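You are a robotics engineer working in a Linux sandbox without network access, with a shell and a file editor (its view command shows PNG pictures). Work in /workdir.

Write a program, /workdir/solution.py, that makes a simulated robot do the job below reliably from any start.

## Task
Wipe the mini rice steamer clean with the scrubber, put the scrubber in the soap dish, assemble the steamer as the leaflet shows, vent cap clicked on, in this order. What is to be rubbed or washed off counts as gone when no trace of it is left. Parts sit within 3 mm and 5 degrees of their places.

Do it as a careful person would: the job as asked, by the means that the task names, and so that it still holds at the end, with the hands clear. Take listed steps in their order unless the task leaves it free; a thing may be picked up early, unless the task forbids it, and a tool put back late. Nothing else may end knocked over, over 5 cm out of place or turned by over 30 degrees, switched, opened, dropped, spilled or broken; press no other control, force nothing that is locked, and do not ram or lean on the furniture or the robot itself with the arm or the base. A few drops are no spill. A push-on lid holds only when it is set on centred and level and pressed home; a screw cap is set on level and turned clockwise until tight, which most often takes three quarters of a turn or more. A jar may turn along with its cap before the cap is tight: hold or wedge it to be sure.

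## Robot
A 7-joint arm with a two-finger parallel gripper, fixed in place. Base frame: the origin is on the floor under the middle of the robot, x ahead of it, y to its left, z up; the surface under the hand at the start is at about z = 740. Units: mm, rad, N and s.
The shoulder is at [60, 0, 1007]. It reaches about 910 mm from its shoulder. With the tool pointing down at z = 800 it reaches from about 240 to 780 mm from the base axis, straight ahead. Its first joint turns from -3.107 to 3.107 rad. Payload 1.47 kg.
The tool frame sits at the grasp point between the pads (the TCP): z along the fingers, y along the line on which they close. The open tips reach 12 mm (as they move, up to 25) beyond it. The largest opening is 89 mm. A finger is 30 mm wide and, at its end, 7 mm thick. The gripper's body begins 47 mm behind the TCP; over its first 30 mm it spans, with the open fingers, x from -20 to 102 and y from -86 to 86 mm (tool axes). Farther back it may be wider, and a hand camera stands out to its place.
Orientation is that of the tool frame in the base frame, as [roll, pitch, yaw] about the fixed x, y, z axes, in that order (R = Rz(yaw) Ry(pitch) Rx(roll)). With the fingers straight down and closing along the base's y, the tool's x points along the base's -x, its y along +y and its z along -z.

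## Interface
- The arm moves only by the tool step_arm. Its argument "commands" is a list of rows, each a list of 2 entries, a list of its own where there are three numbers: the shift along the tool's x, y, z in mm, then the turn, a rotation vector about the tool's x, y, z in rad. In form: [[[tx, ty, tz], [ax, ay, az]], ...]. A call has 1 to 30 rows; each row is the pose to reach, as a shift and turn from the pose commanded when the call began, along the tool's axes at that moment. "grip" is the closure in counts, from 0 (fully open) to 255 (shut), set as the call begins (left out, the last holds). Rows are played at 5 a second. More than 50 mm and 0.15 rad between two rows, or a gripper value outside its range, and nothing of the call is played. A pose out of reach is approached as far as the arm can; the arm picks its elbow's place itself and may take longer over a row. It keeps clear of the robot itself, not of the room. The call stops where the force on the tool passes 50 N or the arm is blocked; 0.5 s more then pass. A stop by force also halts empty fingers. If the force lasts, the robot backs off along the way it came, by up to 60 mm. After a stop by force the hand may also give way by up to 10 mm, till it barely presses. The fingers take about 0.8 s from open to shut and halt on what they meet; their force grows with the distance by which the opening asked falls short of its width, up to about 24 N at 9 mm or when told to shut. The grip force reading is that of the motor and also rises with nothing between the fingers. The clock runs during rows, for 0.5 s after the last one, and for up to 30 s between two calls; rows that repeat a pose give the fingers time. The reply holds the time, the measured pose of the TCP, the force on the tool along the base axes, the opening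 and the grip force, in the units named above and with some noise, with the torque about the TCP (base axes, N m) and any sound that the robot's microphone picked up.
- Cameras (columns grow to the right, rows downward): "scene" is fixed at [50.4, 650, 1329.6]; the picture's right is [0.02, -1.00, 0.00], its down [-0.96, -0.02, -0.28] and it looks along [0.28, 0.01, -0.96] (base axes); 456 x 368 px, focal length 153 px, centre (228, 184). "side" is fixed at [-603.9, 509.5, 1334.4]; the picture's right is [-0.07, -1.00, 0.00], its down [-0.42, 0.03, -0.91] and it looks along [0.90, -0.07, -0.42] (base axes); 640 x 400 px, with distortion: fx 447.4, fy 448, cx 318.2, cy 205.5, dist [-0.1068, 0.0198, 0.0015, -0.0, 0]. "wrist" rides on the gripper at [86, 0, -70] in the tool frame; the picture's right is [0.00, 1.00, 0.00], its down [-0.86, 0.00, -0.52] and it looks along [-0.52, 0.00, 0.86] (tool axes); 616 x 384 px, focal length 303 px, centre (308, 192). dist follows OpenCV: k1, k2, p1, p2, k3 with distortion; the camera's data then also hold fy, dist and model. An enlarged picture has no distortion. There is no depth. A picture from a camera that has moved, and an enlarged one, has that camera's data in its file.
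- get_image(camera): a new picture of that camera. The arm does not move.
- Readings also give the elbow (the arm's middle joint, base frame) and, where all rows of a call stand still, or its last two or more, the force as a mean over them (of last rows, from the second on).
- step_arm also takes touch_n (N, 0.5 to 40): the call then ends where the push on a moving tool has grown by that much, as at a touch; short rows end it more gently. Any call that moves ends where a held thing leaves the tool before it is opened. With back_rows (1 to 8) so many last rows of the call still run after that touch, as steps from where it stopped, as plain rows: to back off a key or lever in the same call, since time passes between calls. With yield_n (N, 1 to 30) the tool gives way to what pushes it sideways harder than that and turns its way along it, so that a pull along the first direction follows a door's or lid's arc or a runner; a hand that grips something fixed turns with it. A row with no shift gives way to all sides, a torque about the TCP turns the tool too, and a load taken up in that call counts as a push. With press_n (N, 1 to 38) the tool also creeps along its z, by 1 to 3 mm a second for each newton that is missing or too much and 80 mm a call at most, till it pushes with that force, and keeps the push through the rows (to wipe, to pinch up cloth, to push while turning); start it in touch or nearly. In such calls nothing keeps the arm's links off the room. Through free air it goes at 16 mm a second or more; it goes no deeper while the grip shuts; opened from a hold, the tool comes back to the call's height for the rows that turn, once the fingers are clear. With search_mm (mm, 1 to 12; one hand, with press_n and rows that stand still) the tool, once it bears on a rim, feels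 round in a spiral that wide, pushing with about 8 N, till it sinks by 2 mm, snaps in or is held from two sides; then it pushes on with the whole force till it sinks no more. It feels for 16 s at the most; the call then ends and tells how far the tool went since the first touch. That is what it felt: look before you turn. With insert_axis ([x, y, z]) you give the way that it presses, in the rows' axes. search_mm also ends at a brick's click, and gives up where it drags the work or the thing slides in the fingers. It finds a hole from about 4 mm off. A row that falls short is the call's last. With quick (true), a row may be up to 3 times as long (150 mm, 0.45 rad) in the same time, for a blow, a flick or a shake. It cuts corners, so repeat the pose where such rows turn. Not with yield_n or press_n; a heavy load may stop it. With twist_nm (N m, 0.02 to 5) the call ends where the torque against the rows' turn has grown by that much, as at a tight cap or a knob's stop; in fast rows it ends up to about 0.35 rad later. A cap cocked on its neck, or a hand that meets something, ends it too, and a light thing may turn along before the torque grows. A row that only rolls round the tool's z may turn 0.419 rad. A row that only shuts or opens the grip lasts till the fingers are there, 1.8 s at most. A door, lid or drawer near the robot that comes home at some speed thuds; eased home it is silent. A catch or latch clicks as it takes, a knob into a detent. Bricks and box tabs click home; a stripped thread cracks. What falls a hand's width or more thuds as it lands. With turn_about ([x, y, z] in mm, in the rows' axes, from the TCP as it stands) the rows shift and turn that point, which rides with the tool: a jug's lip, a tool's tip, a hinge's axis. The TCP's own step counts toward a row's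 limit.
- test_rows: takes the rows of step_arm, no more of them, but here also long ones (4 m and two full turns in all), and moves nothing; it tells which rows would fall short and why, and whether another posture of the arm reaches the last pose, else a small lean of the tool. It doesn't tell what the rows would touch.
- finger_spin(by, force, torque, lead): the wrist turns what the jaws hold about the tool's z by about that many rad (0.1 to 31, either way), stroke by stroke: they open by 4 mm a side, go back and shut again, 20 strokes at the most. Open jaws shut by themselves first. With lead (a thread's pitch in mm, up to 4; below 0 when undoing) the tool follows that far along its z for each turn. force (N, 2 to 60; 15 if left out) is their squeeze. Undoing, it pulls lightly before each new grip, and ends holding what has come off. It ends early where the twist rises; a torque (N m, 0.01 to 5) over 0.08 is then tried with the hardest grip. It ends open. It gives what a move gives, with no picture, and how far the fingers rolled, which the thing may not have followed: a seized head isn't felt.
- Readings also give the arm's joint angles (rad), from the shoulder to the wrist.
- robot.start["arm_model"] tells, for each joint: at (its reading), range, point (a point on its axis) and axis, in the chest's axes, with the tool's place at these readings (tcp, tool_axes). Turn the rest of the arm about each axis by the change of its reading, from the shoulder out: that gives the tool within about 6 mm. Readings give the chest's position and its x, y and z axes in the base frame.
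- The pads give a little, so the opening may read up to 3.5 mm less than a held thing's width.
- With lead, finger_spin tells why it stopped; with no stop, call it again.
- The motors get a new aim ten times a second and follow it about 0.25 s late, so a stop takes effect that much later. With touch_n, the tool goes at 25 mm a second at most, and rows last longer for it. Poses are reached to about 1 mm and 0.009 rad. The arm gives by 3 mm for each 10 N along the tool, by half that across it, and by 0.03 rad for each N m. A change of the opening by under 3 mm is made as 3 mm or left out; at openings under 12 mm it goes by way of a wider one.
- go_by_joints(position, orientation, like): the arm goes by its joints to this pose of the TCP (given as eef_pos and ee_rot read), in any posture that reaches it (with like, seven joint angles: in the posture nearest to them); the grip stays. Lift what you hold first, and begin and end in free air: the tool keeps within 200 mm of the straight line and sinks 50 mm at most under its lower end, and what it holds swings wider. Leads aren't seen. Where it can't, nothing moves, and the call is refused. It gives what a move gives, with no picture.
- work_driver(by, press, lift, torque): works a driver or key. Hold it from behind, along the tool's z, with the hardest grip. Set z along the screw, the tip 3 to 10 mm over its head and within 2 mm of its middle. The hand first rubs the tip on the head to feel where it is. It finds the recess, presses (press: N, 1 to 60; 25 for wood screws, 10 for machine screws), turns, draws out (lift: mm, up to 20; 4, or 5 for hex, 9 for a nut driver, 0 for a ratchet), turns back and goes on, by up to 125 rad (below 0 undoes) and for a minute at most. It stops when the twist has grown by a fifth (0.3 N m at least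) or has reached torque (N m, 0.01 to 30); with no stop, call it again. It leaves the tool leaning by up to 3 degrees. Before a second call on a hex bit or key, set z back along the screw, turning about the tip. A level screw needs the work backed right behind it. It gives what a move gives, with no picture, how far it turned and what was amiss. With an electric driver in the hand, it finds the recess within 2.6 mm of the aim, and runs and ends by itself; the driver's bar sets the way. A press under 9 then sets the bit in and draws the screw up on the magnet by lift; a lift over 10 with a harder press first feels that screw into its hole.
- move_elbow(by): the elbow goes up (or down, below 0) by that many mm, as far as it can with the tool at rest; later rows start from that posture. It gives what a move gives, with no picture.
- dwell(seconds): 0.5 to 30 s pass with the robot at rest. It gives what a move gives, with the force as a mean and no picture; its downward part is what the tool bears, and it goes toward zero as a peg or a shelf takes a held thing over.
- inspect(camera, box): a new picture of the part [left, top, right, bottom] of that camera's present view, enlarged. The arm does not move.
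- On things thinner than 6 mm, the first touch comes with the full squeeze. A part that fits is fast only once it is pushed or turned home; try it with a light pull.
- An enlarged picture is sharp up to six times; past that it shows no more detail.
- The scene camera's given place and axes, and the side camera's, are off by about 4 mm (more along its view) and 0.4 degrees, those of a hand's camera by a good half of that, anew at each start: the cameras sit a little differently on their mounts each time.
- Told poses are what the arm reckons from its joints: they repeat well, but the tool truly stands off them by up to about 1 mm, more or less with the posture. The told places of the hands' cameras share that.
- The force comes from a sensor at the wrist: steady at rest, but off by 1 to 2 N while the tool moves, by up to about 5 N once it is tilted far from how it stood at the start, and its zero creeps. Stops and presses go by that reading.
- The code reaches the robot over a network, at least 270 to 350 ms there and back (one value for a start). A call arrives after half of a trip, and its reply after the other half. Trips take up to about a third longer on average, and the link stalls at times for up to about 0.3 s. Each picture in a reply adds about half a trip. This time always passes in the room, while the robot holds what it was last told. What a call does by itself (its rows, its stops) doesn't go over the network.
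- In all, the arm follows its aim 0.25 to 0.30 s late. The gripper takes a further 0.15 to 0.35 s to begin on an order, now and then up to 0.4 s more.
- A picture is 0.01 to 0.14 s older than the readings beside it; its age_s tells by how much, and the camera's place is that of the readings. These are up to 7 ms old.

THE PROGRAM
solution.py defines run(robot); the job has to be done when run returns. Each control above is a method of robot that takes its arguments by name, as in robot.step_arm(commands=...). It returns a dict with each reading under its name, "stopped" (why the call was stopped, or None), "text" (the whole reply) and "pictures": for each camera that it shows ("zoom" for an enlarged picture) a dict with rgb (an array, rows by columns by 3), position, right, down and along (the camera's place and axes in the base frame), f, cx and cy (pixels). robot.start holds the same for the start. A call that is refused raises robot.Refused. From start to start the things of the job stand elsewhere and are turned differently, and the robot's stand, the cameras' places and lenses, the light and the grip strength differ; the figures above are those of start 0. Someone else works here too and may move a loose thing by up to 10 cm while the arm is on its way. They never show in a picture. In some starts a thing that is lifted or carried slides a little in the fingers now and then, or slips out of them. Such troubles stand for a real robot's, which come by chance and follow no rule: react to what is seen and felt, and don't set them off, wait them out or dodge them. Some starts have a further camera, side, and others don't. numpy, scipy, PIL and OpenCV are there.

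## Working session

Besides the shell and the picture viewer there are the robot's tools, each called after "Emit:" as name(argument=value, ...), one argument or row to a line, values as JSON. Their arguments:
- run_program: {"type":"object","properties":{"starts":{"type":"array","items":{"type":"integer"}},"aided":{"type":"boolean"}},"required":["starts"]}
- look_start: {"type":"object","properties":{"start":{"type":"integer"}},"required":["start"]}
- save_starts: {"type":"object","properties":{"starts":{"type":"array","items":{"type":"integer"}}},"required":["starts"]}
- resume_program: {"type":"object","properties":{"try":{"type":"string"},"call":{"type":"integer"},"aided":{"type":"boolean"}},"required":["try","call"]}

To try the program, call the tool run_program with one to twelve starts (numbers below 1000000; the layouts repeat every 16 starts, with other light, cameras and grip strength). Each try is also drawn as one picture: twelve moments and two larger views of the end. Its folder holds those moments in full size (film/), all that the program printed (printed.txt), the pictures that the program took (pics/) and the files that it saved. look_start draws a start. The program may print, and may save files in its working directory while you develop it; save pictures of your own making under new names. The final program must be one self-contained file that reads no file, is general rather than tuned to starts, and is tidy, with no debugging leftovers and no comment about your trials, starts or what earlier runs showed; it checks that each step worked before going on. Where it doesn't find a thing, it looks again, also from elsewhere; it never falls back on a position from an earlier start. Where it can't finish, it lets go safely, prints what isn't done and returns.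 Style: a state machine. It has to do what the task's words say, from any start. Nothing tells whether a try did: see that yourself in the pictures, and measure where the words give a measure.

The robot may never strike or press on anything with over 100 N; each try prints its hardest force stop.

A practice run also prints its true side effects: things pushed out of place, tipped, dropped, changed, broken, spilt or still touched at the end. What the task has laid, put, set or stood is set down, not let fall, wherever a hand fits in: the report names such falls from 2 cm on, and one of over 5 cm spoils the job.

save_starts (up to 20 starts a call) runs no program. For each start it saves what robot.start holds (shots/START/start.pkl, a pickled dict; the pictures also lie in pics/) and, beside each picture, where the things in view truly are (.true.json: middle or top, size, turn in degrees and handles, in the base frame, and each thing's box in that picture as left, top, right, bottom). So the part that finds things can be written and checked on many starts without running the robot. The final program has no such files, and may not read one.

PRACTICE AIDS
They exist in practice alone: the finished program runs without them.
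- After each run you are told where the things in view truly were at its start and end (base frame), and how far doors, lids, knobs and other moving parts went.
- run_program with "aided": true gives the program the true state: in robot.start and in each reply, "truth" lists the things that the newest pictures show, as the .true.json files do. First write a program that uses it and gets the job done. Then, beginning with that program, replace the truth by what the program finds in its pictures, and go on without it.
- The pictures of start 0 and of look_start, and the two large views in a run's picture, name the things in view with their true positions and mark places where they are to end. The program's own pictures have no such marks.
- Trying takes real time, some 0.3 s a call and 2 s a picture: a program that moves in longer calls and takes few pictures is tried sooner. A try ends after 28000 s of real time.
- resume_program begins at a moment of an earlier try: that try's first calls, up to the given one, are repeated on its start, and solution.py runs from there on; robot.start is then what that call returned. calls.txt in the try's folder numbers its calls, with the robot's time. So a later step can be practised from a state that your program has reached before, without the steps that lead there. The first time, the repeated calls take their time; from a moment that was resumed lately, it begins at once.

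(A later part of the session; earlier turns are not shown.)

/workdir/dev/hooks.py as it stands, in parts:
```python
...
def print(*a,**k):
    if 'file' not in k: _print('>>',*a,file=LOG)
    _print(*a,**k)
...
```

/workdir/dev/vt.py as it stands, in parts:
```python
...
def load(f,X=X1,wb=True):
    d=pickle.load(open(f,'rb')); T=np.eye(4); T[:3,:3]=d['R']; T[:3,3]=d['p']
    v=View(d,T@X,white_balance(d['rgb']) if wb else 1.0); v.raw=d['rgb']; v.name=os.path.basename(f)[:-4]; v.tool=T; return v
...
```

```bash
cd /workdir && cat src/60_job.py
```

```text
# ---------------------------------------------------------------------------------------
# The job, as a state machine
# ---------------------------------------------------------------------------------------

class State(enum.Enum):
    """Each state is carried out by the Job's method of that name, which gives the next one."""
    SURVEY = 'survey'
    CHOOSE = 'choose'
    SEARCH = 'search'
    PICK = 'pick'
    WIPE = 'wipe'
    REGRIP = 'regrip'
    PLACE = 'place'
    PUSH = 'push'
    CHECK = 'check'
    RECOVER = 'recover'
    GIVE_UP = 'give_up'
    DONE = 'done'


SHAPES = [STEAMER, LID, POT, BASKET, RING, DISH, SCRUBBER, PADDLE, HOLDER, CUP, CAP, VALVE]
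STRAIGHT_DOWN = 0.54  # the lean of the hand at which its camera looks straight down
MOST_FAILURES = 9     # for each part
# What is tried, one after another, for a part that does not go into its place
NUDGES = [(0, 0, 0), (0, 0, 0), (2, 0, 0), (-2, 0, 0), (0, 2, 0), (0, -2, 0)]


def tray_points(picture, chain, z):
    """The middle between the two trays and the middle of each, as a fixed camera shows them."""
    view = View(picture, camera_pose(picture))
    rows, columns = np.nonzero(view.rgb[..., 2] > 1.5 * view.rgb[..., 0] + 5)
    points = view.on_plane(np.c_[columns, rows], z)
    reach = np.linalg.norm((points - chain.shoulder)[:, :2], axis=1)
    points = points[(reach > 200) & (reach < 900) & (points[:, 0] > -150)]
    if len(points) < 200:
        return [chain.shoulder * [1, 1, 0] + 500 * level(azimuth) + UP * z for azimuth in (0.4, 1.1, -0.3)]
    offsets = points - points.mean(axis=0)
    side = offsets @ np.linalg.svd(offsets, full_matrices=False)[2][0] > 0
    ends = [points[side].mean(axis=0), points[~side].mean(axis=0)]
    return [(ends[0] + ends[1]) / 2, *ends]


def stains(view, plate):
    """The points of the plate, in its own frame, that are redder than the metal."""
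    grid = np.stack(np.meshgrid(*[np.arange(-60, 61.0)] * 2, [0]), axis=-1)[:, :, 0]
    radii = np.linalg.norm(grid, axis=2, keepdims=True)
    points = apply(plate, grid * np.minimum(1, (PLATE_RADIUS - 3) / np.maximum(radii, 1)))
    rgb = cv2.blur(view.sample(view.project(points)[0]), (3, 3))
    redness = np.log((rgb[..., 0] + 5) / (rgb[..., 2] + 5))
    debug_plate(view, rgb, redness - median_filter(redness, 21))
    stained = (redness > np.median(redness) + 0.2) | (redness > median_filter(redness, 21) + 0.04)
    stained &= radii[..., 0] < PLATE_RADIUS - 3
    return grid[stained][view.shows(points[stained], 5)]


def strokes(spots):
    """A path for the scrubber over spots of the plate. It goes to and fro along y, the way
    in which the pads hold it most firmly, and advances slowly along x."""
    middle = (spots.max(axis=0) + spots.min(axis=0)) / 2
    half_x, half_y, _ = np.maximum(np.ptp(spots, axis=0) / 2 - [10, 5, 0], [2, 13, 0])
    share = np.linspace(0, 1, 30 * max(3, int(half_x * half_y / 200)))
    path = middle + np.c_[half_x * (2 * share - 1),
                          half_y * np.sin(share * len(share) * 9 / half_y), 0 * share]
    return path * np.minimum(1, 38 / np.maximum(np.linalg.norm(path, axis=1, keepdims=True), 1))


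class Job:
    def __init__(self, robot):
        self.robot, self.arm = robot, Arm(robot)
        self.camera, self.world = Camera(robot, self.arm), World(self.arm.chain)
        self.lookouts = tray_points(robot.start['pictures']['scene'], self.arm.chain, self.world.table_z)
        self.part = None       # the part that is being dealt with
        self.held = None       # its pose in the tool's frame, while it is in the hand
        self.origin = None     # its pose before it was picked up
        self.pauses = None     # the free places for a change of grip, where it needs one
        self.last_seen = {}    # where the things that have gone missing were
        self.stain = None      # the points of the plate that were dirty at first
        self.rounds = 0        # of rubbing
        self.clean = False
        self.failures, self.misses = collections.Counter(), collections.Counter()

    def run(self, state=State.SURVEY):
        while state is not State.DONE:
            try:
                state = getattr(self, state.value)()
            except (Trouble, self.robot.Refused) as trouble:
                print(f'{state.value} ({self.part.shape.name if self.part else "start"}): {trouble}')
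                self.failures[self.part] += 1
                state = State.RECOVER if self.failures[self.part] <= MOST_FAILURES else State.GIVE_UP

    # ----- getting about

    def perch(self, tool):
        """The nearest pose from which the hand and its load pass over everything."""
        points = [hand(round(self.arm.gap)).points]
        if self.held is not None:
            points.append(apply(self.held, self.part.shape.points))
        lowest = apply(tool, np.vstack(points))[:, 2].min()
        tool = raised(tool, max(0, self.world.top() + 35 - lowest))
        chain = self.arm.chain
        inward = -level(chain.azimuth(tool[:3, 3]))
        while chain.radius(tool[:3, 3]) > 380 and (chain.radius(tool[:3, 3]) > 620
                                                   or chain.posture(tool, 0.15) is None):
            tool = shifted(tool, 20 * inward)
        return tool

    def rise(self):
        """Up as far as the arm reaches, and on to the perch."""
        start, lifted = self.arm.tool, backed if self.held is None else raised
        height = (self.perch(start) - start)[2, 3]
        while height > 5 and self.arm.chain.posture(lifted(start, height), 0.02) is None:
            height -= 10
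        if height > 5:
            self.arm.move(lifted(start, height), 20)
        perch = self.perch(self.arm.tool)
        if distance(self.arm.tool, perch) > 8:
            self.arm.move(perch)

    def go_to(self, tool):
        if np.linalg.norm((tool - self.arm.tool)[:2, 3]) > 30 or angle_between(tool, self.arm.tool) > 0.25:
            self.rise()
            self.arm.swing_to(self.perch(tool))
        if distance(self.arm.tool, tool) > 2 or angle_between(tool, self.arm.tool) > 0.01:
            self.arm.move(tool)

    def go_look(self, point, away, ways):
        """Points the camera at a point in the first of the ways (yaw, lean) that is in reach."""
        for turn, lean in ways:
            tool = self.camera.aim(point, away, self.arm.chain.azimuth(point) + turn, lean)
            if self.arm.chain.posture(tool, 0.08) is not None:
                self.go_to(tool)
                return True
        return False

    # ----- finding things

    def look_for(self, shapes, points):
        """Looks down on one point after another till the shapes have been found."""
        for point in points:
            missing = [shape for shape in shapes if shape not in self.world.poses]
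            if missing and self.go_look(point, 420, [(0, STRAIGHT_DOWN), (0, 0.27), (0, 0)]):
                view = self.camera.wide(self.world.others(), balance=True)
                for shape in missing:
                    fits = [found for found in detect(shape, shape.rests[0], view, self.world.table_z + 2)
                            if self.world.clearance(shape, found.pose) > -4]
                    if fits:
                        self.world.poses[shape] = max(fits, key=lambda found: found.share).pose
                        view.screens.append((shape, self.world.poses[shape]))
        return all(shape in self.world.poses for shape in shapes)

    def further_lookouts(self):
        outward = level(self.arm.chain.azimuth(self.lookouts[0]))
        return [point + outward * by for by in (-130, 130) for point in self.lookouts]

    def calibrate(self):
        """Looks at the steamer from several sides, to place both it and the camera."""
        guess, views = self.world.poses.pop(STEAMER), []
        for way in (-1.57, STRAIGHT_DOWN), (-1.75, 0), (1.75, 0), (0, STRAIGHT_DOWN):
            if self.go_look(apply(guess, UP * DECK_Z), 230, [way]):
                views.append(self.camera.wide())
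        if len(views) > 2:
            guess = fit_resting(STEAMER, guess, views[-1], 8).pose
            found = self.camera.calibrate(STEAMER, guess, views)
            if found.good(0.8):
                self.world.poses[STEAMER], self.world.table_z = found.pose, found.pose[2, 3]
                return
        raise Trouble('the steamer does not show clearly')

    def lose(self, shape, why):
        self.last_seen[shape] = self.world.poses.pop(shape)[:3, 3]
        raise Trouble(f'the {shape.name} {why}')

    def picture_of(self, shape, where, margin):
        screens = self.world.others(shape)
        if self.held is not None and shape is not self.part.shape:
            screens.append((self.part.shape, self.arm.tool @ self.held))
        return self.camera.close_up(apply(where, shape.points), margin, screens)

    def measure_held(self):
        """Finds how the part sits in the fingers now, and tells how far it has slid."""
        self.arm.rest()
        if not self.grips():
            raise Trouble('it has slipped out of the fingers')
        part, tool = self.part, self.arm.tool
        guess, pads = tool @ self.held, tool @ pose((0, 0, fingertip(self.arm.gap) - part.depth))
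        view = self.picture_of(part.shape, guess, 15 + 100 * part.sag)
        found = None
        for pitches in [0], np.arange(-5, 6) * 0.06:  # a turn in the fingers has to show clearly
            guesses = [pads @ pose(turn=(sag, pitch, 0)) @ inverse(pads) @ guess
                       for sag in np.arange(-part.sag, part.sag + 0.01, 0.05) for pitch in pitches]
            spread = (4, 0.5, 4, part.sag / 2 + 0.005, 0.1 if any(pitches) else 0.003, 0.003)
            other = best_fit(part.shape, [guess] + scan(part.shape, guesses, view, 14, tool[:3, [0, 2]].T)[:3],
                             view, spread, pads)
            if found is None or other.good(found.share + 0.12):
                found = other
            if found.good(0.85):
                break
        if not found.good(0.5):
            raise Trouble('it does not show clearly in the hand')
        self.held = inverse(tool) @ found.pose
        return np.linalg.norm(apply(found.pose, part.shape.points) - apply(guess, part.shape.points), axis=1).max()

    def measure_base(self, shape, spread):
        """Finds again the thing that is to take the part."""
        guess = self.world.poses[shape]
        found = fit(shape, guess, [self.picture_of(shape, guess, 10)],
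                    (spread, spread, 0.4, 0, 0, spread / 100 if shape.symmetry else 0), 2 * spread)
        if found.good(0.5):
            self.world.update(shape, found.pose)

    # ----- handling

    def grips(self):
        return abs(self.arm.gap - self.part.width) < 6

    def lower(self, goal, force):
        """Lowers the held part till it touches; tells how far over the goal that is."""
        self.arm.slide(raised(goal, -6) @ inverse(self.held), 3, touch_n=force)
        if not self.grips():
            raise Trouble('it has slipped out of the fingers')
        return (self.arm.tool @ self.held - goal)[2, 3]

    def let_go(self):
        arm, part = self.arm, self.part
        self.world.poses[part.shape] = arm.tool @ self.held
        dip = abs(arm.tool[2, 1]) * part.spare / 2  # of the lower finger as it opens
        if part.drop and dip > 2:
            arm.move(raised(arm.tool, dip))
        self.held = None
        arm.set_gap(part.width + part.spare)

    def carry_on(self):
        """The state that comes next for the part in the hand."""
        if self.part.shape is SCRUBBER and not self.clean:
            return State.WIPE
        return State.REGRIP if self.pauses else State.PLACE

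    # ----- the states

    def survey(self):
        if not self.look_for([STEAMER], self.lookouts + self.further_lookouts()):
            raise Trouble('the steamer is not to be seen')
        self.calibrate()
        self.look_for(SHAPES, self.lookouts + self.further_lookouts())
        self.world.note_area()
        return State.CHOOSE

    def choose(self):
        to_do = [part for part in PARTS if part not in self.world.placed]
        if not to_do:
            self.rise()
            print('The steamer is clean and assembled.')
            return State.DONE
        self.part = to_do[0]
        known = self.part.shape in self.world.poses and self.part.base in self.world.poses
        return State.PICK if known else State.SEARCH

    def search(self):
        wanted = [shape for shape in (self.part.shape, self.part.base) if shape not in self.world.poses]
        points = [self.last_seen[shape] for shape in wanted if shape in self.last_seen]
        self.arm.set_gap(Arm.OPEN)
        if not self.look_for(wanted, points + self.lookouts + self.further_lookouts()):
            raise Trouble('not to be seen')
        return State.PICK

    def pick(self):
        part, arm, world = self.part, self.arm, self.world
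        shape, where = part.shape, world.poses[part.shape]
        self.pauses = None
        cost, tool = world.best_grasp(part, where, world.best_seat)
        if cost > 8:
            self.pauses = world.pauses(part)
            cost, tool = world.best_grasp(part, where, functools.partial(world.best_pause, pauses=self.pauses))
        if cost == np.inf:
            self.lose(shape, 'cannot be taken where it is')
        grasp = inverse(where) @ tool
        over = apply(where, shape.points)[:, 2].max() + 12 - apply(tool, hand(round(part.opening)).points)[:, 2].min()

        arm.set_gap(part.opening)
        self.go_to(backed(tool, 100))
        far = self.picture_of(shape, where, 20)
        first = fit(shape, where, [far], (6, 6, 2.5, 0, 0, 0.1 * bool(shape.symmetry)), 6)
        if not first.good(0.6):
            self.lose(shape, 'is no longer where it was')
        arm.move(backed(first.pose @ grasp, over))
        near = self.picture_of(shape, first.pose, 10)
        spread = (2, 2, 1.5, 0, 0, 0.03 * bool(shape.symmetry))
        second = fit(shape, first.pose, [near], spread, 3)
        if not second.good(0.55):
            self.lose(shape, 'is no longer where it was')
        if distance(first.pose, second.pose) < 3:
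            second = fit(shape, second.pose, [far, near], spread, 1.5)
        world.poses[shape] = self.origin = where = second.pose

        tool = where @ grasp
        arm.align(backed(tool, over))
        if not arm.slide(tool, 4, touch_n=5):
            if distance(arm.tool, tool) > 3:
                self.lose(shape, 'is in the way of the fingers')
            arm.move(backed(arm.tool, 1.5))
        arm.set_gap(0)
        if not self.grips():
            self.lose(shape, 'is not between the fingers')
        self.held = inverse(arm.tool) @ world.poses.pop(shape)
        if shape.radius > 70:
            world.vacated.append((where[:3, 3], shape.radius))
        arm.move(raised(arm.tool, 30), 10)
        self.rise()
        return self.carry_on()

    def wipe(self):
        """One look at the plate, and one round of rubbing unless it has come clean."""
        steamer = self.world.poses[STEAMER]
        yaw = self.arm.chain.azimuth(steamer[:3, 3])
        plate = upright(apply(steamer, UP * PLATE_Z), yaw)
        self.go_to(tool_pose(apply(plate, (-85, 80, 310)), yaw, lean_toward(yaw, 0.18)))
        self.measure_base(STEAMER, 2.5)
        plate[:3, 3] = apply(self.world.poses[STEAMER], UP * PLATE_Z)
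        spots = stains(self.camera.close_up(apply(plate, circle(PLATE_RADIUS, 0)), 8,
                                            [(SCRUBBER, self.arm.tool @ self.held)]), plate)
        if self.rounds >= 2 and len(spots) < 4:
            self.clean = True
            return self.carry_on()
        if self.rounds >= 4 + self.failures[self.part]:
            raise Trouble('the stain does not come off')
        if self.stain is None:
            self.stain = spots if len(spots) > 50 else circle(PLATE_RADIUS, 0)
        path = strokes(np.vstack([self.stain, spots]))

        def hand_at(point):
            tool = tool_pose((0, 0, 0), yaw)
            tool = pose(turn=swing((tool @ self.held)[:3, 2], UP)) @ tool
            return shifted(tool, apply(plate, point) - (tool @ self.held)[:3, 3])

        self.go_to(raised(hand_at(path[0]), 100))
        self.measure_held()
        self.arm.move(raised(hand_at(path[0]), 100))
        self.arm.slide(raised(hand_at(path[0]), 12), 5, touch_n=6)
        if abs(self.lower(hand_at(path[0]) @ self.held, 3)) > 10:
            raise Trouble('it does not reach the plate')
        for first in range(0, len(path), 30):
            height = (self.arm.tool - hand_at(path[0]))[2, 3]
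            if not self.arm.play([raised(hand_at(point), height) for point in path[first:first + 30]],
                                 press_n=6):
                raise Trouble('it is caught on something')
        self.rounds += 1
        self.arm.move(raised(self.arm.tool, 25), 10)
        return State.WIPE

    def regrip(self):
        cost, goal = self.world.best_pause(self.part, self.held, self.pauses)
        if cost == np.inf:
            raise Trouble('there is no free place to set it down')
        self.go_to(raised(goal, 60) @ inverse(self.held))
        self.measure_held()
        self.arm.move(raised(goal, 10) @ inverse(self.held))
        if self.lower(goal, 3) > 4:
            raise Trouble('something is in the way')
        self.let_go()
        self.world.poses[self.part.shape] = goal
        return State.PICK

    def place(self):
        part, arm, world = self.part, self.arm, self.world
        cost, seat = world.best_seat(part, self.held)
        if cost == np.inf:
            raise Trouble('its place is out of reach')

        def over_seat(height):
            return raised(world.poses[part.base] @ seat, height) @ inverse(self.held)

        self.go_to(over_seat(part.hover))
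        self.measure_base(part.base, 2.5)
        self.measure_held()
        for _ in range(3):
            arm.move(over_seat(part.entry + 6), 10)
            if self.measure_held() < 2.5:
                break
        self.measure_base(part.base, 0.7)
        aside = apply(upright((0, 0, 0), lean_and_yaw(arm.tool)[1]), NUDGES[self.misses[part] % len(NUDGES)])
        arm.align(shifted(over_seat(part.entry + 6), aside))
        arm.sounds.clear()
        short = self.lower(shifted(world.poses[part.base] @ seat, aside), 4)
        debug(f'short by {short:.1f}')
        if not -4 < short < part.drop + 4:
            self.misses[part] += 1
            raise Trouble('it does not go into its place')
        self.let_go()
        return State.PUSH if part.clicks else State.CHECK

    def push(self):
        """Presses on the part with shut fingers, ever harder, till it is heard to snap home."""
        part, arm = self.part, self.arm
        top = apply(self.world.poses[part.shape], UP * part.shape.height)
        tool = tool_pose(top + UP * fingertip(0), lean_and_yaw(arm.tool)[1])
        arm.move(raised(arm.tool, 28))
        arm.set_gap(12)
        arm.move(raised(tool, 8))
        arm.align(raised(tool, 8))
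        arm.slide(raised(tool, -5), 2, touch_n=3)
        for force in (12, 20, 28, 36):
            arm.play([arm.tool] * 8, press_n=force)
            if re.search('snap|click', ' '.join(arm.sounds)):
                arm.move(raised(tool, 10))
                return State.CHECK
        raise Trouble('it does not click')

    def check(self):
        part, world, shape = self.part, self.world, self.part.shape
        guess = world.poses[shape]
        seat = min((world.poses[part.base] @ seat for seat in world.seats(part)),
                   key=lambda seat: angle_between(seat, guess))
        self.arm.move(backed(self.arm.tool, 55))
        found = fit(shape, seat, [self.picture_of(shape, seat, 10)],
                    (2, 2, 2, 0.03, 0.03, 0.03 * bool(shape.symmetry)), 4)
        away = np.linalg.norm(apply(found.pose, shape.middle) - apply(seat, shape.middle))
        debug(f'away {away:.1f}', (inverse(world.poses[part.base]) @ found.pose)[:3, 3].round(1), np.degrees(turn_of(inverse(seat) @ found.pose)).round(1), round(found.share, 2))
        if not part.clicks:  # its click has shown it to be home
            if not found.good():
                self.lose(shape, 'is not to be seen in its place')
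            if away > part.play or angle_between(seat, found.pose) > 0.085:
                world.poses[shape] = found.pose
                raise Trouble('it does not sit right')
        world.poses[shape] = shifted(seat, apply(found.pose, shape.middle) - apply(seat, shape.middle))
        world.placed.append(part)
        return State.CHOOSE

    def recover(self):
        if self.held is not None and not self.grips():
            self.last_seen[self.part.shape] = (self.arm.tool @ self.held)[:3, 3] * [1, 1, 0] + UP * self.world.table_z
            self.held = None
        if self.held is None and self.part is not None:
            self.arm.set_gap(max(self.arm.gap, self.part.width + self.part.spare))
        self.rise()
        if self.held is not None:
            return self.carry_on()
        return State.SURVEY if self.world.area is None else State.CHOOSE

    def give_up(self):
        """Puts back what is in the hand, and draws the hand clear."""
        with contextlib.suppress(Trouble, self.robot.Refused):
            if self.held is not None and self.grips():
                self.go_to(raised(self.origin, 25) @ inverse(self.held))
                self.lower(raised(self.origin, -10), 3)
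        with contextlib.suppress(Trouble, self.robot.Refused):
            self.arm.set_gap(self.arm.gap + 12)
            self.held = None
            self.rise()
        left = [f'placing the {part.shape.name}' for part in PARTS if part not in self.world.placed]
        print('Not done:', ', '.join(['wiping the steamer'] * (not self.clean) + left))
        return State.DONE


def run(robot):
    Job(robot).run()
```

```bash
cd /workdir && cat dev/logged.py dev/hooks.py dev/dg.py dev/lg.sh dev/ed.py dev/ov.py dev/p1.py dev/c1.py dev/c2.py dev/k5.py dev/mont.py dev/vt.py
```

```text
np.set_printoptions(precision=2,suppress=True,linewidth=200)
LOG=open('log.txt','w',buffering=1)
def log(*a): print(*a,file=LOG)
class Logged:
    def __init__(s,r): s._r=r; s.start=r.start; s.Refused=r.Refused; s.n=0; s.truth={}; s.pics=0
    def __getattr__(s,name):
        f=getattr(s._r,name)
        def call(**k):
            o={a:(len(b) if a=='commands' else b) for a,b in k.items() if a not in('position','orientation','like')}
            try: r=f(**k)
            except s.Refused as e: log('  REFUSED',name,o,e,k.get('position'),k.get('like')); raise
            s.n+=1
            for t in r.get('truth') or []: s.truth[t['name']]=t
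            if 'eef_pos' in r:
                extra=[l for l in r['text'].split('\n') if l.split(':')[0] not in ('time','eef_pos','ee_rot','force','torque','finger_gap','grip_force','joint angles','elbow','mean force',"joints allow a turn about the tool's z of",'chest position','chest axes') and l.strip()]
                log('  %d %.0fs'%(s.n,r['time']),name,o,r['eef_pos'],'F',r['force'],'M',r['torque'],'gap',r['finger_gap'],'gf',r['grip_force'],('q %s'%np.array(r['joint angles']) if name=='go_by_joints' or r['stopped'] else ''),'STOP' if r['stopped'] else '',' | '.join(extra)[:330])
            else: log('  %d'%s.n,name,o)
            return r
        return call
import pickle, os, sys, traceback, io
os.makedirs('ov',exist_ok=True); os.makedirs('st',exist_ok=True)
def overlay(v,items,txt=''):
    im=np.clip(v.rgb[...,::-1],0,255).astype(np.uint8).copy()
    for shape,where in items:
        p,q,n,ok=match(shape,where,v,0.8)
        if len(p):
            r=np.abs(misses(v,where,p,q,n))
            for u,o,e in zip(v.project(apply(where,p))[0],ok,r):
                cv2.circle(im,tuple(np.round(u*16).astype(int).tolist()),20,(0,255,0) if o and e<.6 else (255,0,255),-1,cv2.LINE_AA,4)
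    cv2.putText(im,txt,(3,30),0,.5,(0,255,255),1); return im
_fit=fit; NF=[0]; RESUME=None; PATCH=None; STOP_AFTER=None
TN={'scrubber':'scrubber','steamer':'mini rice steamer','soap dish':'wand dish','pot':'mini steamer pot','basket':'steam basket','sealing ring':'sealing ring','lid':'mini steamer lid','valve':'steam valve','drip cup':'drip cup','paddle holder':'paddle holder','paddle':'mini rice paddle','vent cap':'vent cap'}
def tr(shape):
    t=JOB.robot.truth.get(TN[shape.name])
    return '' if not t else 'T %s y%s t%s z%s'%(t.get('centre',t.get('top')),t.get('yaw'),t.get('tilt'),t.get('foot_top_z'))
def record(who,shape,guess,views,f,spread,reach,pivot):
    NF[0]+=1; d=inverse(guess)@f.pose; B=np.eye(4) if pivot is None else pivot
    name='%03d_%s_%s'%(NF[0],who,shape.name.split()[-1]); m=apply(f.pose,shape.middle)
    log('FIT',name,'%.2f n%d'%(f.share,f.count),m.round(1),'y%.1f t%.1f'%(np.degrees(yaw_of(f.pose)),np.degrees(tilt_of(f.pose))),'d',(B[:3,:3].T@(m-apply(guess,shape.middle))).round(1),np.degrees(B[:3,:3].T@guess[:3,:3]@turn_of(d)).round(1),tr(shape))
    cv2.imwrite('ov/'+name+'.jpg',overlay(views[-1],[(shape,f.pose)],'%.2f'%f.share),[1,92])
    v=views[-1]
    pickle.dump(dict(rgb=cv2.imencode('.png',np.clip(v.rgb,0,255).astype(np.uint8))[1],f=v.focal,c=v.centre,cam=v.camera,screens=[(s.name,w) for s,w in v.screens],shape=shape.name,guess=guess,pose=f.pose,spread=spread,reach=reach,pivot=pivot,gap=JOB.arm.gap,tool=JOB.arm.tool),open('ov/'+name+'.pkl','wb'))
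def fit(shape,guess,views,spread,reach,pivot=None):
    f=_fit(shape,guess,views,spread,reach,pivot); who=sys._getframe(1).f_code.co_name
    if who not in ('best_fit','<listcomp>'): record(who,shape,guess,views,f,spread,reach,pivot)
    return f
_best_fit=best_fit
def best_fit(shape,starts,view,spread,pivot=None):
    f=_best_fit(shape,starts,view,spread,pivot); who=sys._getframe(1).f_code.co_name
    if who!='fit_resting': record(who,shape,starts[0],[view],f,spread,3,pivot)
    return f
def debug_plate(view,rgb,red):
    NF[0]+=1; a=np.clip(rgb[::-1,:,::-1],0,255).astype(np.uint8); b=np.clip(red[::-1]*1500+100,0,255).astype(np.uint8)
    im=np.zeros((384,616+384,3),np.uint8); v=np.clip(view.rgb[...,::-1],0,255).astype(np.uint8)[:384,:616]; im[:v.shape[0],:v.shape[1]]=v
    im[:363,616:616+363]=cv2.resize(b,None,fx=3,fy=3)[...,None]
    cv2.imwrite('ov/%03d_plate.png'%NF[0],im); np.save('ov/%03d_plate.npy'%NF[0],rgb); log('PLATE',NF[0],'max %.3f'%red.max(),'bright %.0f'%rgb.max(),[int((red>t).sum()) for t in (.02,.03,.04,.05,.08)])
_print=print
def print(*a,**k):
    if 'file' not in k: _print('>>',*a,file=LOG)
    _print(*a,**k)
class _P(pickle.Pickler):
    def persistent_id(s,o):
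        if isinstance(o,Shape): return ('s',o.name)
        if isinstance(o,Part): return ('p',o.shape.name)
        if isinstance(o,Logged): return ('r','')
        if isinstance(o,State): return ('e',o.value)
        if type(o) in (Job,Arm,Chain,Camera,World,Solid): return ('o',type(o).__name__,id(o),_dump(o.__dict__) if id(o) not in SEEN and not SEEN.add(id(o)) else None)
SEEN=set()
def _dump(o):
    b=io.BytesIO(); _P(b).dump(o); return b.getvalue()
def _load(b,robot,memo):
    class U(pickle.Unpickler):
        def persistent_load(s,p):
            if p[0]=='s': return next(x for x in SHAPES if x.name==p[1])
            if p[0]=='p': return next(x for x in PARTS if x.shape.name==p[1])
            if p[0]=='r': return robot
            if p[0]=='e': return State(p[1])
            if p[2] not in memo: memo[p[2]]=object.__new__(globals()[p[1]])
            if p[3] is not None: memo[p[2]].__dict__.update(_load(p[3],robot,memo))
            return memo[p[2]]
    return U(io.BytesIO(b)).load()
for _s in State:
    if _s is State.DONE: continue
    def _w(f,name):
        def g(self):
            log('==',name,self.part.shape.name if self.part else '','call',self.robot.n)
            SEEN.clear()
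            if not os.path.exists('st/%d.pkl'%self.robot.n): open('st/%d.pkl'%self.robot.n,'wb').write(_dump((self,name)))
            try: r=f(self)
            except Exception as e: log('!!',repr(e) if isinstance(e,Trouble) else traceback.format_exc()); raise
            if name=='survey':
                log('   ','; '.join('%s %s %.0f'%(s.name,w[:3,3].round(0),np.degrees(yaw_of(w))) for s,w in self.world.poses.items()))
            if STOP_AFTER and STOP_AFTER(self,name): return State.DONE
            return r
        return g
    setattr(Job,_s.value,_w(getattr(Job,_s.value),_s.value))
def run(robot):
    global JOB
    R=Logged(robot)
    if RESUME:
        JOB,name=_load(open(RESUME,'rb').read(),R,{}); R.n=int(os.path.basename(RESUME)[:-4])
        if PATCH: PATCH(JOB)
        JOB.run(State(name))
    else:
        JOB=Job(R); JOB.run()
def debug(*a): log('##',JOB.part.shape.name if JOB.part else '',*a)
# digest of runs: troubles, slides, slips, final checks
import sys,glob,re,numpy as np
for pat in sys.argv[1:]:
  for d in sorted(glob.glob(f'/workdir/runs/{pat}*')):
    out=[]; st=''; chk={}; last=None
    for l in open(d+'/log.txt'):
        if l.startswith('=='): st=l[3:].strip()
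        m=re.match(r'\s+(\d+) \d+s \w+ .*?\[([-\d., ]+)\] F',l)
        if m: call=m[1]; last=m[2]
        if 'left the tool' in l: out.append(f'  SLIP {st} @{call} [{last}]')
        elif l.startswith('!!'): out.append(f'  {st} @{call}: {l[3:].strip()[:110]}')
        elif 'REFUSED' in l or 'go_by_joints' in l: out.append(f'  gbj{"-refused" if "REFUSED" in l else ""} {st} @{call}')
        elif 'heard' in l and 'snap' not in l: out.append(f'  {l[l.index("heard"):].strip()[:30]} {st} @{call}')
        m=re.match(r'FIT (\d+)_measure_held_(\w+) ([\d.]+) n(\d+) .* d \[(.*?)\] \[(.*?)\]',l)
        if m:
            v=np.array(m[5].split(),float); a=np.array(m[6].split(),float)
            if np.linalg.norm(v)>2.8 or np.linalg.norm(a)>3 or float(m[3])<.7: out.append(f'  held {m[2]} #{m[1]} {m[3]} {v} {a}')
        m=re.match(r'FIT (\d+)_measure_base_(\w+) ([\d.]+) n(\d+) .* d \[(.*?)\] \[(.*?)\]',l)
        if m and (float(m[3])<.65 or np.linalg.norm(np.array(m[5].split(),float))>2.5): out.append(f'  base {m[2]} #{m[1]} {m[3]} [{m[5]}] {st}')
        m=re.match(r'## (.*) short by (.*)',l)
        if m: chk[m[1]]=m[2]
        m=re.match(r'## (.*) away (\S+) \[.*\] \[(.*)\] (\S+)',l)
        if m: chk[m[1]]=chk.get(m[1],'')+'/%s/%.0f°'%(m[2],np.linalg.norm(np.array(m[3].split(),float)))+('' if float(m[4])>.8 else '/'+m[4])
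    print(d.split('/')[-1],' '.join(k.split()[-1][:3]+':'+v for k,v in chk.items())); print('\n'.join(out))
#!/bin/bash
# lg.sh run from-regex [lines]
sed -n "/$2/,\$p" /workdir/runs/$1*/log.txt | grep -v "dwell\|inspect\|get_image" | sed 's/ M \[[^]]*\]//; s/step_arm//; s/commands/c/; s/stopped in row/row/; s/the force on the tool changed by as much as was asked.*/touch/; s/ gf [0-9.]*//' | tr -d "'" | tr -s ' ' | cut -c1-${4:-210} | head -${3:-30}
def sub(f,a,b,n=1):
    f='/workdir/src/'+[x for x in __import__('os').listdir('/workdir/src') if x.startswith(f)][0]
    s=open(f).read(); assert s.count(a)>=1,(f,a); assert n==0 or s.count(a)==1,(f,a,s.count(a)); open(f,'w').write(s.replace(a,b))
def cut(f,a,b,new):
    f='/workdir/src/'+[x for x in __import__('os').listdir('/workdir/src') if x.startswith(f)][0]
    s=open(f).read(); assert s.count(a)==1,(a,s.count(a)); i=s.index(a); j=s.index(b,i+1) if b else len(s); open(f,'w').write(s[:i]+new+s[j:])
exec(open('/workdir/dev/vt.py').read())
BYNAME={s.name:s for s in SHAPES}
def loadov(f):
    d=pickle.load(open(f,'rb')); d['rgb']=d['rgb'] if d['rgb'].ndim==3 else cv2.imdecode(d['rgb'],1); v=View.__new__(View); v.rgb=d['rgb'].astype(np.float32); v.raw=d['rgb']; v.camera=d['cam']; v.focal=d['f']; v.centre=d['c']
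    v.screens=[(hand(round(d['gap']),False) if n=='hand' else BYNAME[n],w) for n,w in d['screens']]; v.name=os.path.basename(f)[:-4]
    d['shape']=BYNAME[d['shape']]; return v,d
def ovs(run,pat): return [loadov(f) for f in sorted(glob.glob(f'/workdir/runs/{run}*/ov/{pat}*.pkl'))]
import json
def runpic(run,name):
    f=glob.glob(f'/workdir/runs/{run}*/pics/{name}*.png')[0]; j=json.load(open(f[:-4]+'.json')); j['rgb']=cv2.imread(f)[...,::-1].copy()
    v=View(j,camera_pose(j),white_balance(j['rgb'])); v.raw=j['rgb']; v.name=name; v.tool=v.camera@inverse(X0); v.screens=[(hand(89,False),v.tool)]; return v
import re
def withtruth(runs,pat):
    out=[]
    for run in runs:
      for dname in sorted(glob.glob(f'/workdir/runs/{run}*')):
        for l in open(dname+'/log.txt'):
            m=re.match(r'FIT (\S+) .* T \[(.*?)\] y(\S+) t(\S+) z(.*)',l)
            if m and re.search(pat,m[1]):
                v,d=loadov(f'{dname}/ov/{m[1]}.pkl'); d['T']=np.array(m[2].split(','),float); d['yaw']=float(m[3]); d['tilt']=m[4]; d['z']=m[5]; d['run']=dname.split('/')[-1]; out.append((v,d))
    return out
def tune(mk,p,D,steps,centre,iters=3,sig=.5):
    "coordinate descent: edge agreement plus closeness to the truth"
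    def one(S,v,d):
        g=shifted(d['pose'],d['T']-apply(d['pose'],centre)) if 'start' not in d else d['start']
        f=fit(S,g,[v],(1,1,1,.01,.01,.02),1.5); m=match(S,f.pose,v,1.0)
        r=np.abs(misses(v,f.pose,*m[:3])); r[~m[3]]=1
        e=apply(f.pose,centre)-d['T']; d['e']=e
        return np.mean(r**2/(r**2+.25**2))*10+np.minimum(((e/sig)**2).sum(),9)*.25
    def cost(p):
        S=mk(p); return np.mean([one(S,v,d) for v,d in D])
    p=np.array(p,float); steps=np.array(steps,float); c=cost(p); print('start',c)
    for it in range(iters):
        for i in np.flatnonzero(steps):
            for s in (1,-1):
                moved=False
                while True:
                    q=p.copy(); q[i]+=s*steps[i]; c2=cost(q)
                    if c2<c-1e-3: p,c,moved=q,c2,True
                    else: break
                if moved: break
        print(p,round(c,3),flush=True); steps*=.6
    return p
exec(open('/workdir/dev/c1.py').read())
for n in map(int,sys.argv[1:]):
    ch=Chain(pickle.load(open(f'/workdir/shots/{n}/start.pkl','rb'))); W=World(ch); W.poses=start_truth(n); out=[]; W.note_area()
    for p in PARTS:
        t=time.time(); wh=W.poses[p.shape]; c,T=W.best_grasp(p,wh,W.best_seat); txt=''
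        if T is None or c>7:
            c0=c; PS=W.pauses(p); c,T=W.best_grasp(p,wh,lambda a,b:W.best_pause(a,b,PS))
            if T is None: out.append(p.shape.name+' FAIL'); continue
            txt='[%.1f pause l%d]'%(c0,np.degrees(lean_of(T))); wh=W.best_pause(p,inverse(T)@wh,PS)[1]; c,T=W.best_grasp(p,wh,W.best_seat)
        H=inverse(T)@wh; c2,seat=W.best_seat(p,H); G=W.poses[p.base]@seat
        out.append('%s%s %.1f/%.1f l%d q%d/%d t%.0f'%(p.shape.name[-6:],txt,c-c2,c2,np.degrees(lean_of(T)),np.degrees(ch.posture(T)[6]),np.degrees(ch.posture(G@inverse(H))[6]),time.time()-t))
        W.vacated.append((W.poses[p.shape][:3,3],p.shape.radius if p.shape.symmetry==0 or p.shape is LID else 0)); W.poses[p.shape]=G; W.placed.append(p)
    print(n,'; '.join(out),flush=True)
exec(open('/workdir/dev/vt.py').read())
NAMES={'scrubber':SCRUBBER,'mini rice steamer':STEAMER,'wand dish':DISH,'mini steamer pot':POT,'steam basket':BASKET,'sealing ring':RING,'mini steamer lid':LID,'steam valve':VALVE,'drip cup':CUP,'paddle holder':HOLDER,'mini rice paddle':PADDLE,'vent cap':CAP}
def truth_poses(L):
    out={}
    for t in L:
        s=NAMES.get(t['name'])
        if s is None: continue
        y=np.radians(t['yaw']); c=np.array(t.get('centre',t.get('top')),float); c[2]=t['foot_top_z'][0]-(.4 if t['foot_top_z'][0]>742 else 0) if 'foot_top_z' in t else 740
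        if s is PADDLE: y-=np.radians(38.4)
        T=upright(c,y)
        if s is STEAMER: T=T@pose((-3,-1.5,0))
        if s is PADDLE: T=T@s.rests[0]
        if s is LID: T=T@pose((0,-6.6,0))
        out[s]=T
    return out
def start_truth(n):
    L=[]
    for f in glob.glob(f'/workdir/shots/{n%16}/pics/*.true.json'): L+=__import__('json').load(open(f))['things']
    return truth_poses(L)
RUNS={int(d.split('start')[1]):d for d in sorted(glob.glob('/workdir/runs/00[789]_*')) if os.path.exists(d+'/survey2.pkl')}
def surveys(n):
    vs=[load(f,X0) for f in sorted(glob.glob(RUNS[n]+'/survey*.pkl'))]
    for v in vs: v.screens=[(hand(89,False),v.tool)]
    return vs
exec(open('/workdir/dev/c1.py').read())
import collections
R=collections.defaultdict(list); W=collections.defaultdict(list); TT=collections.Counter()
for n in sorted(RUNS):
    tr=start_truth(n); got=set()
    for v in surveys(n):
        for s,T in tr.items():
            t=time.time(); F=detect(s,np.eye(4),v,742); TT[s.name]+=time.time()-t
            for f in F:
                d=np.hypot(*(f.pose-T)[:2,3]); dy=np.degrees(abs(wrap((yaw_of(f.pose)-yaw_of(T))*s.symmetry)))/max(1,s.symmetry)
                if d<7 and dy<8: R[s.name].append((f.share,f.colour,d,dy,f.count)); got.add(s) if f.share>.55 and f.colour>.5 else 0
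                elif f.share>.4 and f.colour>.4: W[s.name].append('%d%s s%.2f c%.2f d%d y%d n%d'%(n,v.name[-1].translate(str.maketrans('012','abc')),f.share,f.colour,d,dy,f.count))
    print(n,'missing',[s.name for s in tr if s not in got])
for k,x in R.items():
    x=np.array(x); print('%-14s'%k,len(x),'t%.2f'%(TT[k]/33),*[np.percentile(x[:,i],[0,25,50,100]) for i in range(4)],'\n     wrong:',W[k])
exec(open('/workdir/dev/ov.py').read())
import collections
R=sys.argv[1:]; A=collections.defaultdict(list)
OFF={'lid':(0,6.6,31.7),'steamer':(3,1.5,71.8)}
for run in R:
  for dname in sorted(glob.glob(f'/workdir/runs/{run}*')):
    for l in open(dname+'/log.txt'):
        m=re.match(r'FIT (\S+) (\S+) .* T \[(.*?)\] y(\S+) t(\S+) z(.*)',l)
        if not m or float(m[2])<.6: continue
        d=pickle.load(open(f'{dname}/ov/{m[1]}.pkl','rb')); s=BYNAME[d['shape']]
        c=OFF.get(s.name,(s.points.min(0)+s.points.max(0))/2)
        e=apply(d['pose'],c)-np.array(m[3].split(','),float); x=unit(d['cam'][:3,1]*[-1,-1,0]); y=np.cross(UP,x)
        if np.linalg.norm(e[:2])<8: A[s.name,m[1].split('_')[-2]].append((e@x,e@y,e[2],float(m[2])))
for k in sorted(A): a=np.array(A[k]); print('%-26s %3d'%(' '.join(k),len(a)),a.mean(0),a.std(0)[:3],np.abs(a).max(0)[:3])
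import sys,cv2,numpy as np,os
# usage: mont.py out cols [rot] files...
out=sys.argv[1]; cols=int(sys.argv[2]); fs=sys.argv[3:]
rot=False; sc=1.0
if fs[0]=='rot': rot=True; fs=fs[1:]
if fs[0].startswith('s='): sc=float(fs[0][2:]); fs=fs[1:]
ims=[]
for f in fs:
    im=cv2.imread(f)
    if rot: im=im[::-1,::-1].copy()
    if sc!=1: im=cv2.resize(im,None,fx=sc,fy=sc,interpolation=cv2.INTER_AREA if sc<1 else cv2.INTER_CUBIC)
    cv2.putText(im,os.path.basename(f)[:-4],(3,14),0,0.5,(0,255,255),1); ims.append(im)
H=max(i.shape[0] for i in ims); W=max(i.shape[1] for i in ims)
rows=(len(ims)+cols-1)//cols
M=np.zeros((rows*H,cols*W,3),np.uint8)
for k,im in enumerate(ims): M[k//cols*H:k//cols*H+im.shape[0],k%cols*W:k%cols*W+im.shape[1]]=im
cv2.imwrite(out,M)
import glob,pickle,os,time,sys
for f in sorted(glob.glob('/workdir/src/[1-9]*.py')): exec(compile(open(f).read(),f,'exec'))
np.set_printoptions(precision=2,suppress=True,linewidth=180)
X0=pose((85.7,0,-70.7),(0,-np.arcsin(.517),0))@pose(turn=(0,0,PI/2))
X1=X0@pose([0.99,-0.88,1.4],np.array([2.59,-3.85,-4.5])*1e-3)
def load(f,X=X1,wb=True):
    d=pickle.load(open(f,'rb')); T=np.eye(4); T[:3,:3]=d['R']; T[:3,3]=d['p']
    v=View(d,T@X,white_balance(d['rgb']) if wb else 1.0); v.raw=d['rgb']; v.name=os.path.basename(f)[:-4]; v.tool=T; return v
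def overlay(v,items,txt=''):
    im=v.raw[...,::-1].copy()
    for shape,where in items:
        p,q,n,ok=match(shape,where,v,0.8)
        if len(p):
            r=np.abs(misses(v,where,p,q,n))
            for u,o,e in zip(v.project(apply(where,p))[0],ok,r):
                cv2.circle(im,tuple(np.round(u*16).astype(int)),20,(0,255,0) if o and e<.5 else (255,0,255),-1,cv2.LINE_AA,4)
    cv2.putText(im,getattr(v,'name','')+' '+txt,(3,14),0,.5,(0,255,255),1)
    c=np.zeros((384,616,3),np.uint8); c[:im.shape[0],:im.shape[1]]=im[:384,:616]; return c
def sheet(ims,out='/workdir/v/a.png',cols=3,sc=1):
    ims=list(ims)
    while len(ims)%cols: ims.append(ims[0]*0)
    M=np.vstack([np.hstack(ims[i:i+cols]) for i in range(0,len(ims),cols)])
    cv2.imwrite(out,M if sc==1 else cv2.resize(M,None,fx=sc,fy=sc,interpolation=cv2.INTER_AREA))
```

```bash
cd /workdir && ls runs | tail -12; ls runs/016_start10 runs/016_start10/film; dev/lg.sh 016_start10 '== pick paddle call 3[89]' 40 260; python - <<'E'
import pickle,numpy as np
np.set_printoptions(precision=2,suppress=True)
s=pickle.load(open('shots/10/start.pkl','rb')); print(s['arm_model']); print(s['chest position'],s['elbow'] )
E
```

```text
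014_start1
014_start10
014_start2
014_start3
015_start1
015_start3
016_start10
016_start2
016_start4
016_start5
016_start6
016_start7
runs/016_start10:
calls.txt
film
film.png
log.txt
ov
pics
printed.txt
solution.py
st

runs/016_start10/film:
00_0s.png
01_41s.png
02_95s.png
03_122s.png
04_180s.png
05_255s.png
06_354s.png
07_490s.png
08_670s.png
09_787s.png
10_920s.png
11_1064s.png
== pick paddle call 397
 398 702s {c: 4, grip: 147} [153.9, 685.0, 770.2] F [0.2, 0.7, 0.5] gap 37.6 
 399 704s {c: 9} [153.5, 684.4, 943.4] F [0.2, 0.5, 0.8] gap 37.6 
 400 706s {c: 4} [142.9, 604.8, 992.9] F [0.2, 0.9, 0.8] gap 37.6 
 401 713s {c: 30} [145.3, 604.2, 996.4] F [0.3, -0.1, 1.8] gap 37.6 
 402 716s {c: 13} [146.9, 602.1, 997.3] F [-0.7, -0.5, 2.2] gap 37.6 
 403 718s {c: 5} [159.0, 682.5, 876.0] F [-0.8, 0.0, 2.4] gap 37.6 
FIT 101_pick_paddle 0.96 n93 [136.2 694.5 750.6] y-29.8 t90.0 d [ 0.2 -0.4 0.5] [ 0. -0. 0.2] T [136.0, 695.0, 750.0] y8.0 t90 z[744.0, 757.0]
 406 721s {c: 3} [158.6, 682.0, 796.3] F [-1.2, 0.4, 2.0] gap 37.6 
FIT 102_pick_paddle 0.98 n84 [136.5 694.7 750.6] y-29.7 t90.0 d [0.3 0.2 0. ] [-0. -0. 0.] T [136.0, 695.0, 750.0] y8.0 t90 z[744.0, 757.0]
FIT 103_pick_paddle 0.98 n177 [136.3 694.6 750.4] y-29.8 t90.0 d [-0.2 -0. -0.2] [-0. -0. -0.] T [136.0, 695.0, 750.0] y8.0 t90 z[744.0, 757.0]
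 409 725s {c: 6, touch_n: 5} [157.9, 689.1, 789.3] F [-0.9, -0.2, 1.9] gap 37.6 the forearm leant on something, up to 27 N
!! Trouble(the paddle is in the way of the fingers)
>> pick (paddle): the paddle is in the way of the fingers
== recover paddle call 409
 410 727s {c: 4, grip: 147} [157.9, 689.1, 789.2] F [-1.1, 0.0, 2.3] gap 37.6 the forearm leant on something, up to 27 N
 411 730s {c: 11} [157.9, 682.0, 983.2] F [-1.1, -0.2, 1.8] gap 37.6 the forearm leant on something, up to 26 N
 412 731s {c: 1} [155.3, 684.3, 997.6] F [-0.6, 0.2, 1.7] gap 37.6 
 413 732s {c: 3} [144.6, 604.7, 998.2] F [-0.8, 0.1, 2.3] gap 37.6 
== choose paddle call 413
== search paddle call 413
 414 735s {c: 4, grip: 0} [144.5, 604.6, 998.1] F [-0.5, 0.2, 1.8] gap 88.8 
 415 736s move_elbow {by: 150} [144.5, 604.6, 998.1] F [-0.7, 0.3, 1.9] gap 88.8 out of reach, approached as far as the arm can: row 1
 416 740s {c: 14} [65.6, 617.0, 1072.9] F [0.3, 0.4, 1.6] gap 88.8 
 417 741s {c: 3} [64.8, 697.7, 1072.9] F [0.2, 0.1, 1.4] gap 88.8 
== pick paddle call 419
 420 747s {c: 4, grip: 147} [65.2, 697.6, 1072.5] F [0.5, 0.1, 1.6] gap 37.6 
 421 748s {c: 3} [64.2, 617.8, 1072.5] F [0.7, 0.3, 1.7] gap 37.6 
 422 752s {c: 14} [147.1, 603.5, 999.0] F [-0.8, 0.2, 2.1] gap 37.6 
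 423 754s {c: 5} [158.4, 682.0, 875.5] F [-1.3, 0.3, 1.3] gap 37.6 
FIT 104_pick_paddle 0.96 n93 [136.3 694.4 751. ] y-29.7 t90.0 d [ 0.8 -0.8 -1.7] [ 0. 0. -0.1] T [136.0, 695.0, 750.0] y8.0 t90 z[744.0, 757.0]
 426 757s {c: 3} [157.7, 681.6, 796.1] F [-1.3, 0.0, 2.1] gap 37.6 
FIT 105_pick_paddle 0.96 n83 [136.3 694.4 750.5] y-29.9 t90.0 d [-0. 0. -0.4] [-0. 0. -0.2] T [136.0, 695.0, 750.0] y8.0 t90 z[744.0, 757.0]
FIT 106_pick_paddle 0.97 n177 [136.3 694.5 750.5] y-29.7 t90.0 d [-0. 0.1 -0. ] [-0. 0. 0.1] T [136.0, 695.0, 750.0] y8.0 t90 z[744.0, 757.0]
 429 761s {c: 6, touch_n: 5} [158.3, 687.9, 784.6] F [-1.3, 0.3, 2.3] gap 37.6 the forearm leant on something, up to 21 N
!! Trouble(the paddle is in the way of the fingers)
>> pick (paddle): the paddle is in the way of the fingers
== recover paddle call 429
 430 763s {c: 4, grip: 147} [157.1, 686.8, 784.0] F [-0.7, 0.0, 1.8] gap 37.6 the forearm leant on something, up to 20 N
 431 766s {c: 11} [157.8, 682.6, 988.3] F [-1.3, -0.4, 1.6] gap 37.6 the forearm leant on something, up to 18 N
{'at': [1.20236, -0.17628, 0.0089, 1.64532, 0.0014, 1.67272, -1.93051], 'range': [[-3.05433, 3.05433], [-2.02458, 2.05949], [-3.05433, 3.05433], [-0.05236, 3.15905], [-3.05433, 3.05433], [-1.65806, 3.10669], [-3.05433, 3.05433]], 'point': [[60.0, 0.0, 0.0], [60.0, 0.0, 0.0], [41.5, -47.9, 288.5], [59.7, 0.5, 297.7], [176.6, 312.1, 409.6], [176.6, 312.1, 409.6], [203.4, 383.2, 312.6]], 'axis': [[0.0, 0.0, 1.0], [-0.9329, 0.3601, 0.0], [-0.0631, -0.1636, 0.9845], [-0.936, 0.3519, -0.0016], [0.3499, 0.9313, 0.1016], [-0.9361, 0.3518, -0.0002], [0.0001, -0.0002, -1.0]], 'slides': [False, False, False, False, False, False, False], 'tcp': [203.4, 383.2, 162.8], 'tool_axes': [[-1.0, -0.0003, -0.0001], [-0.0003, 1.0, -0.0002], [0.0001, -0.0002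, -1.0]]}
[0.2, -0.2, 1007.1] [60.1, -0.0, 1304.9]
```

```bash
cd /workdir && rm -f v/a.png; python dev/mont.py v/a.png 2 runs/016_start10/film/08_670s.png runs/016_start10/film/09_787s.png runs/016_start10/film/10_920s.png runs/016_start10/film/11_1064s.png; python -c "
import cv2;print(cv2.imread('/workdir/v/a.png').shape)"
```

```text
(800, 1280, 3)
```

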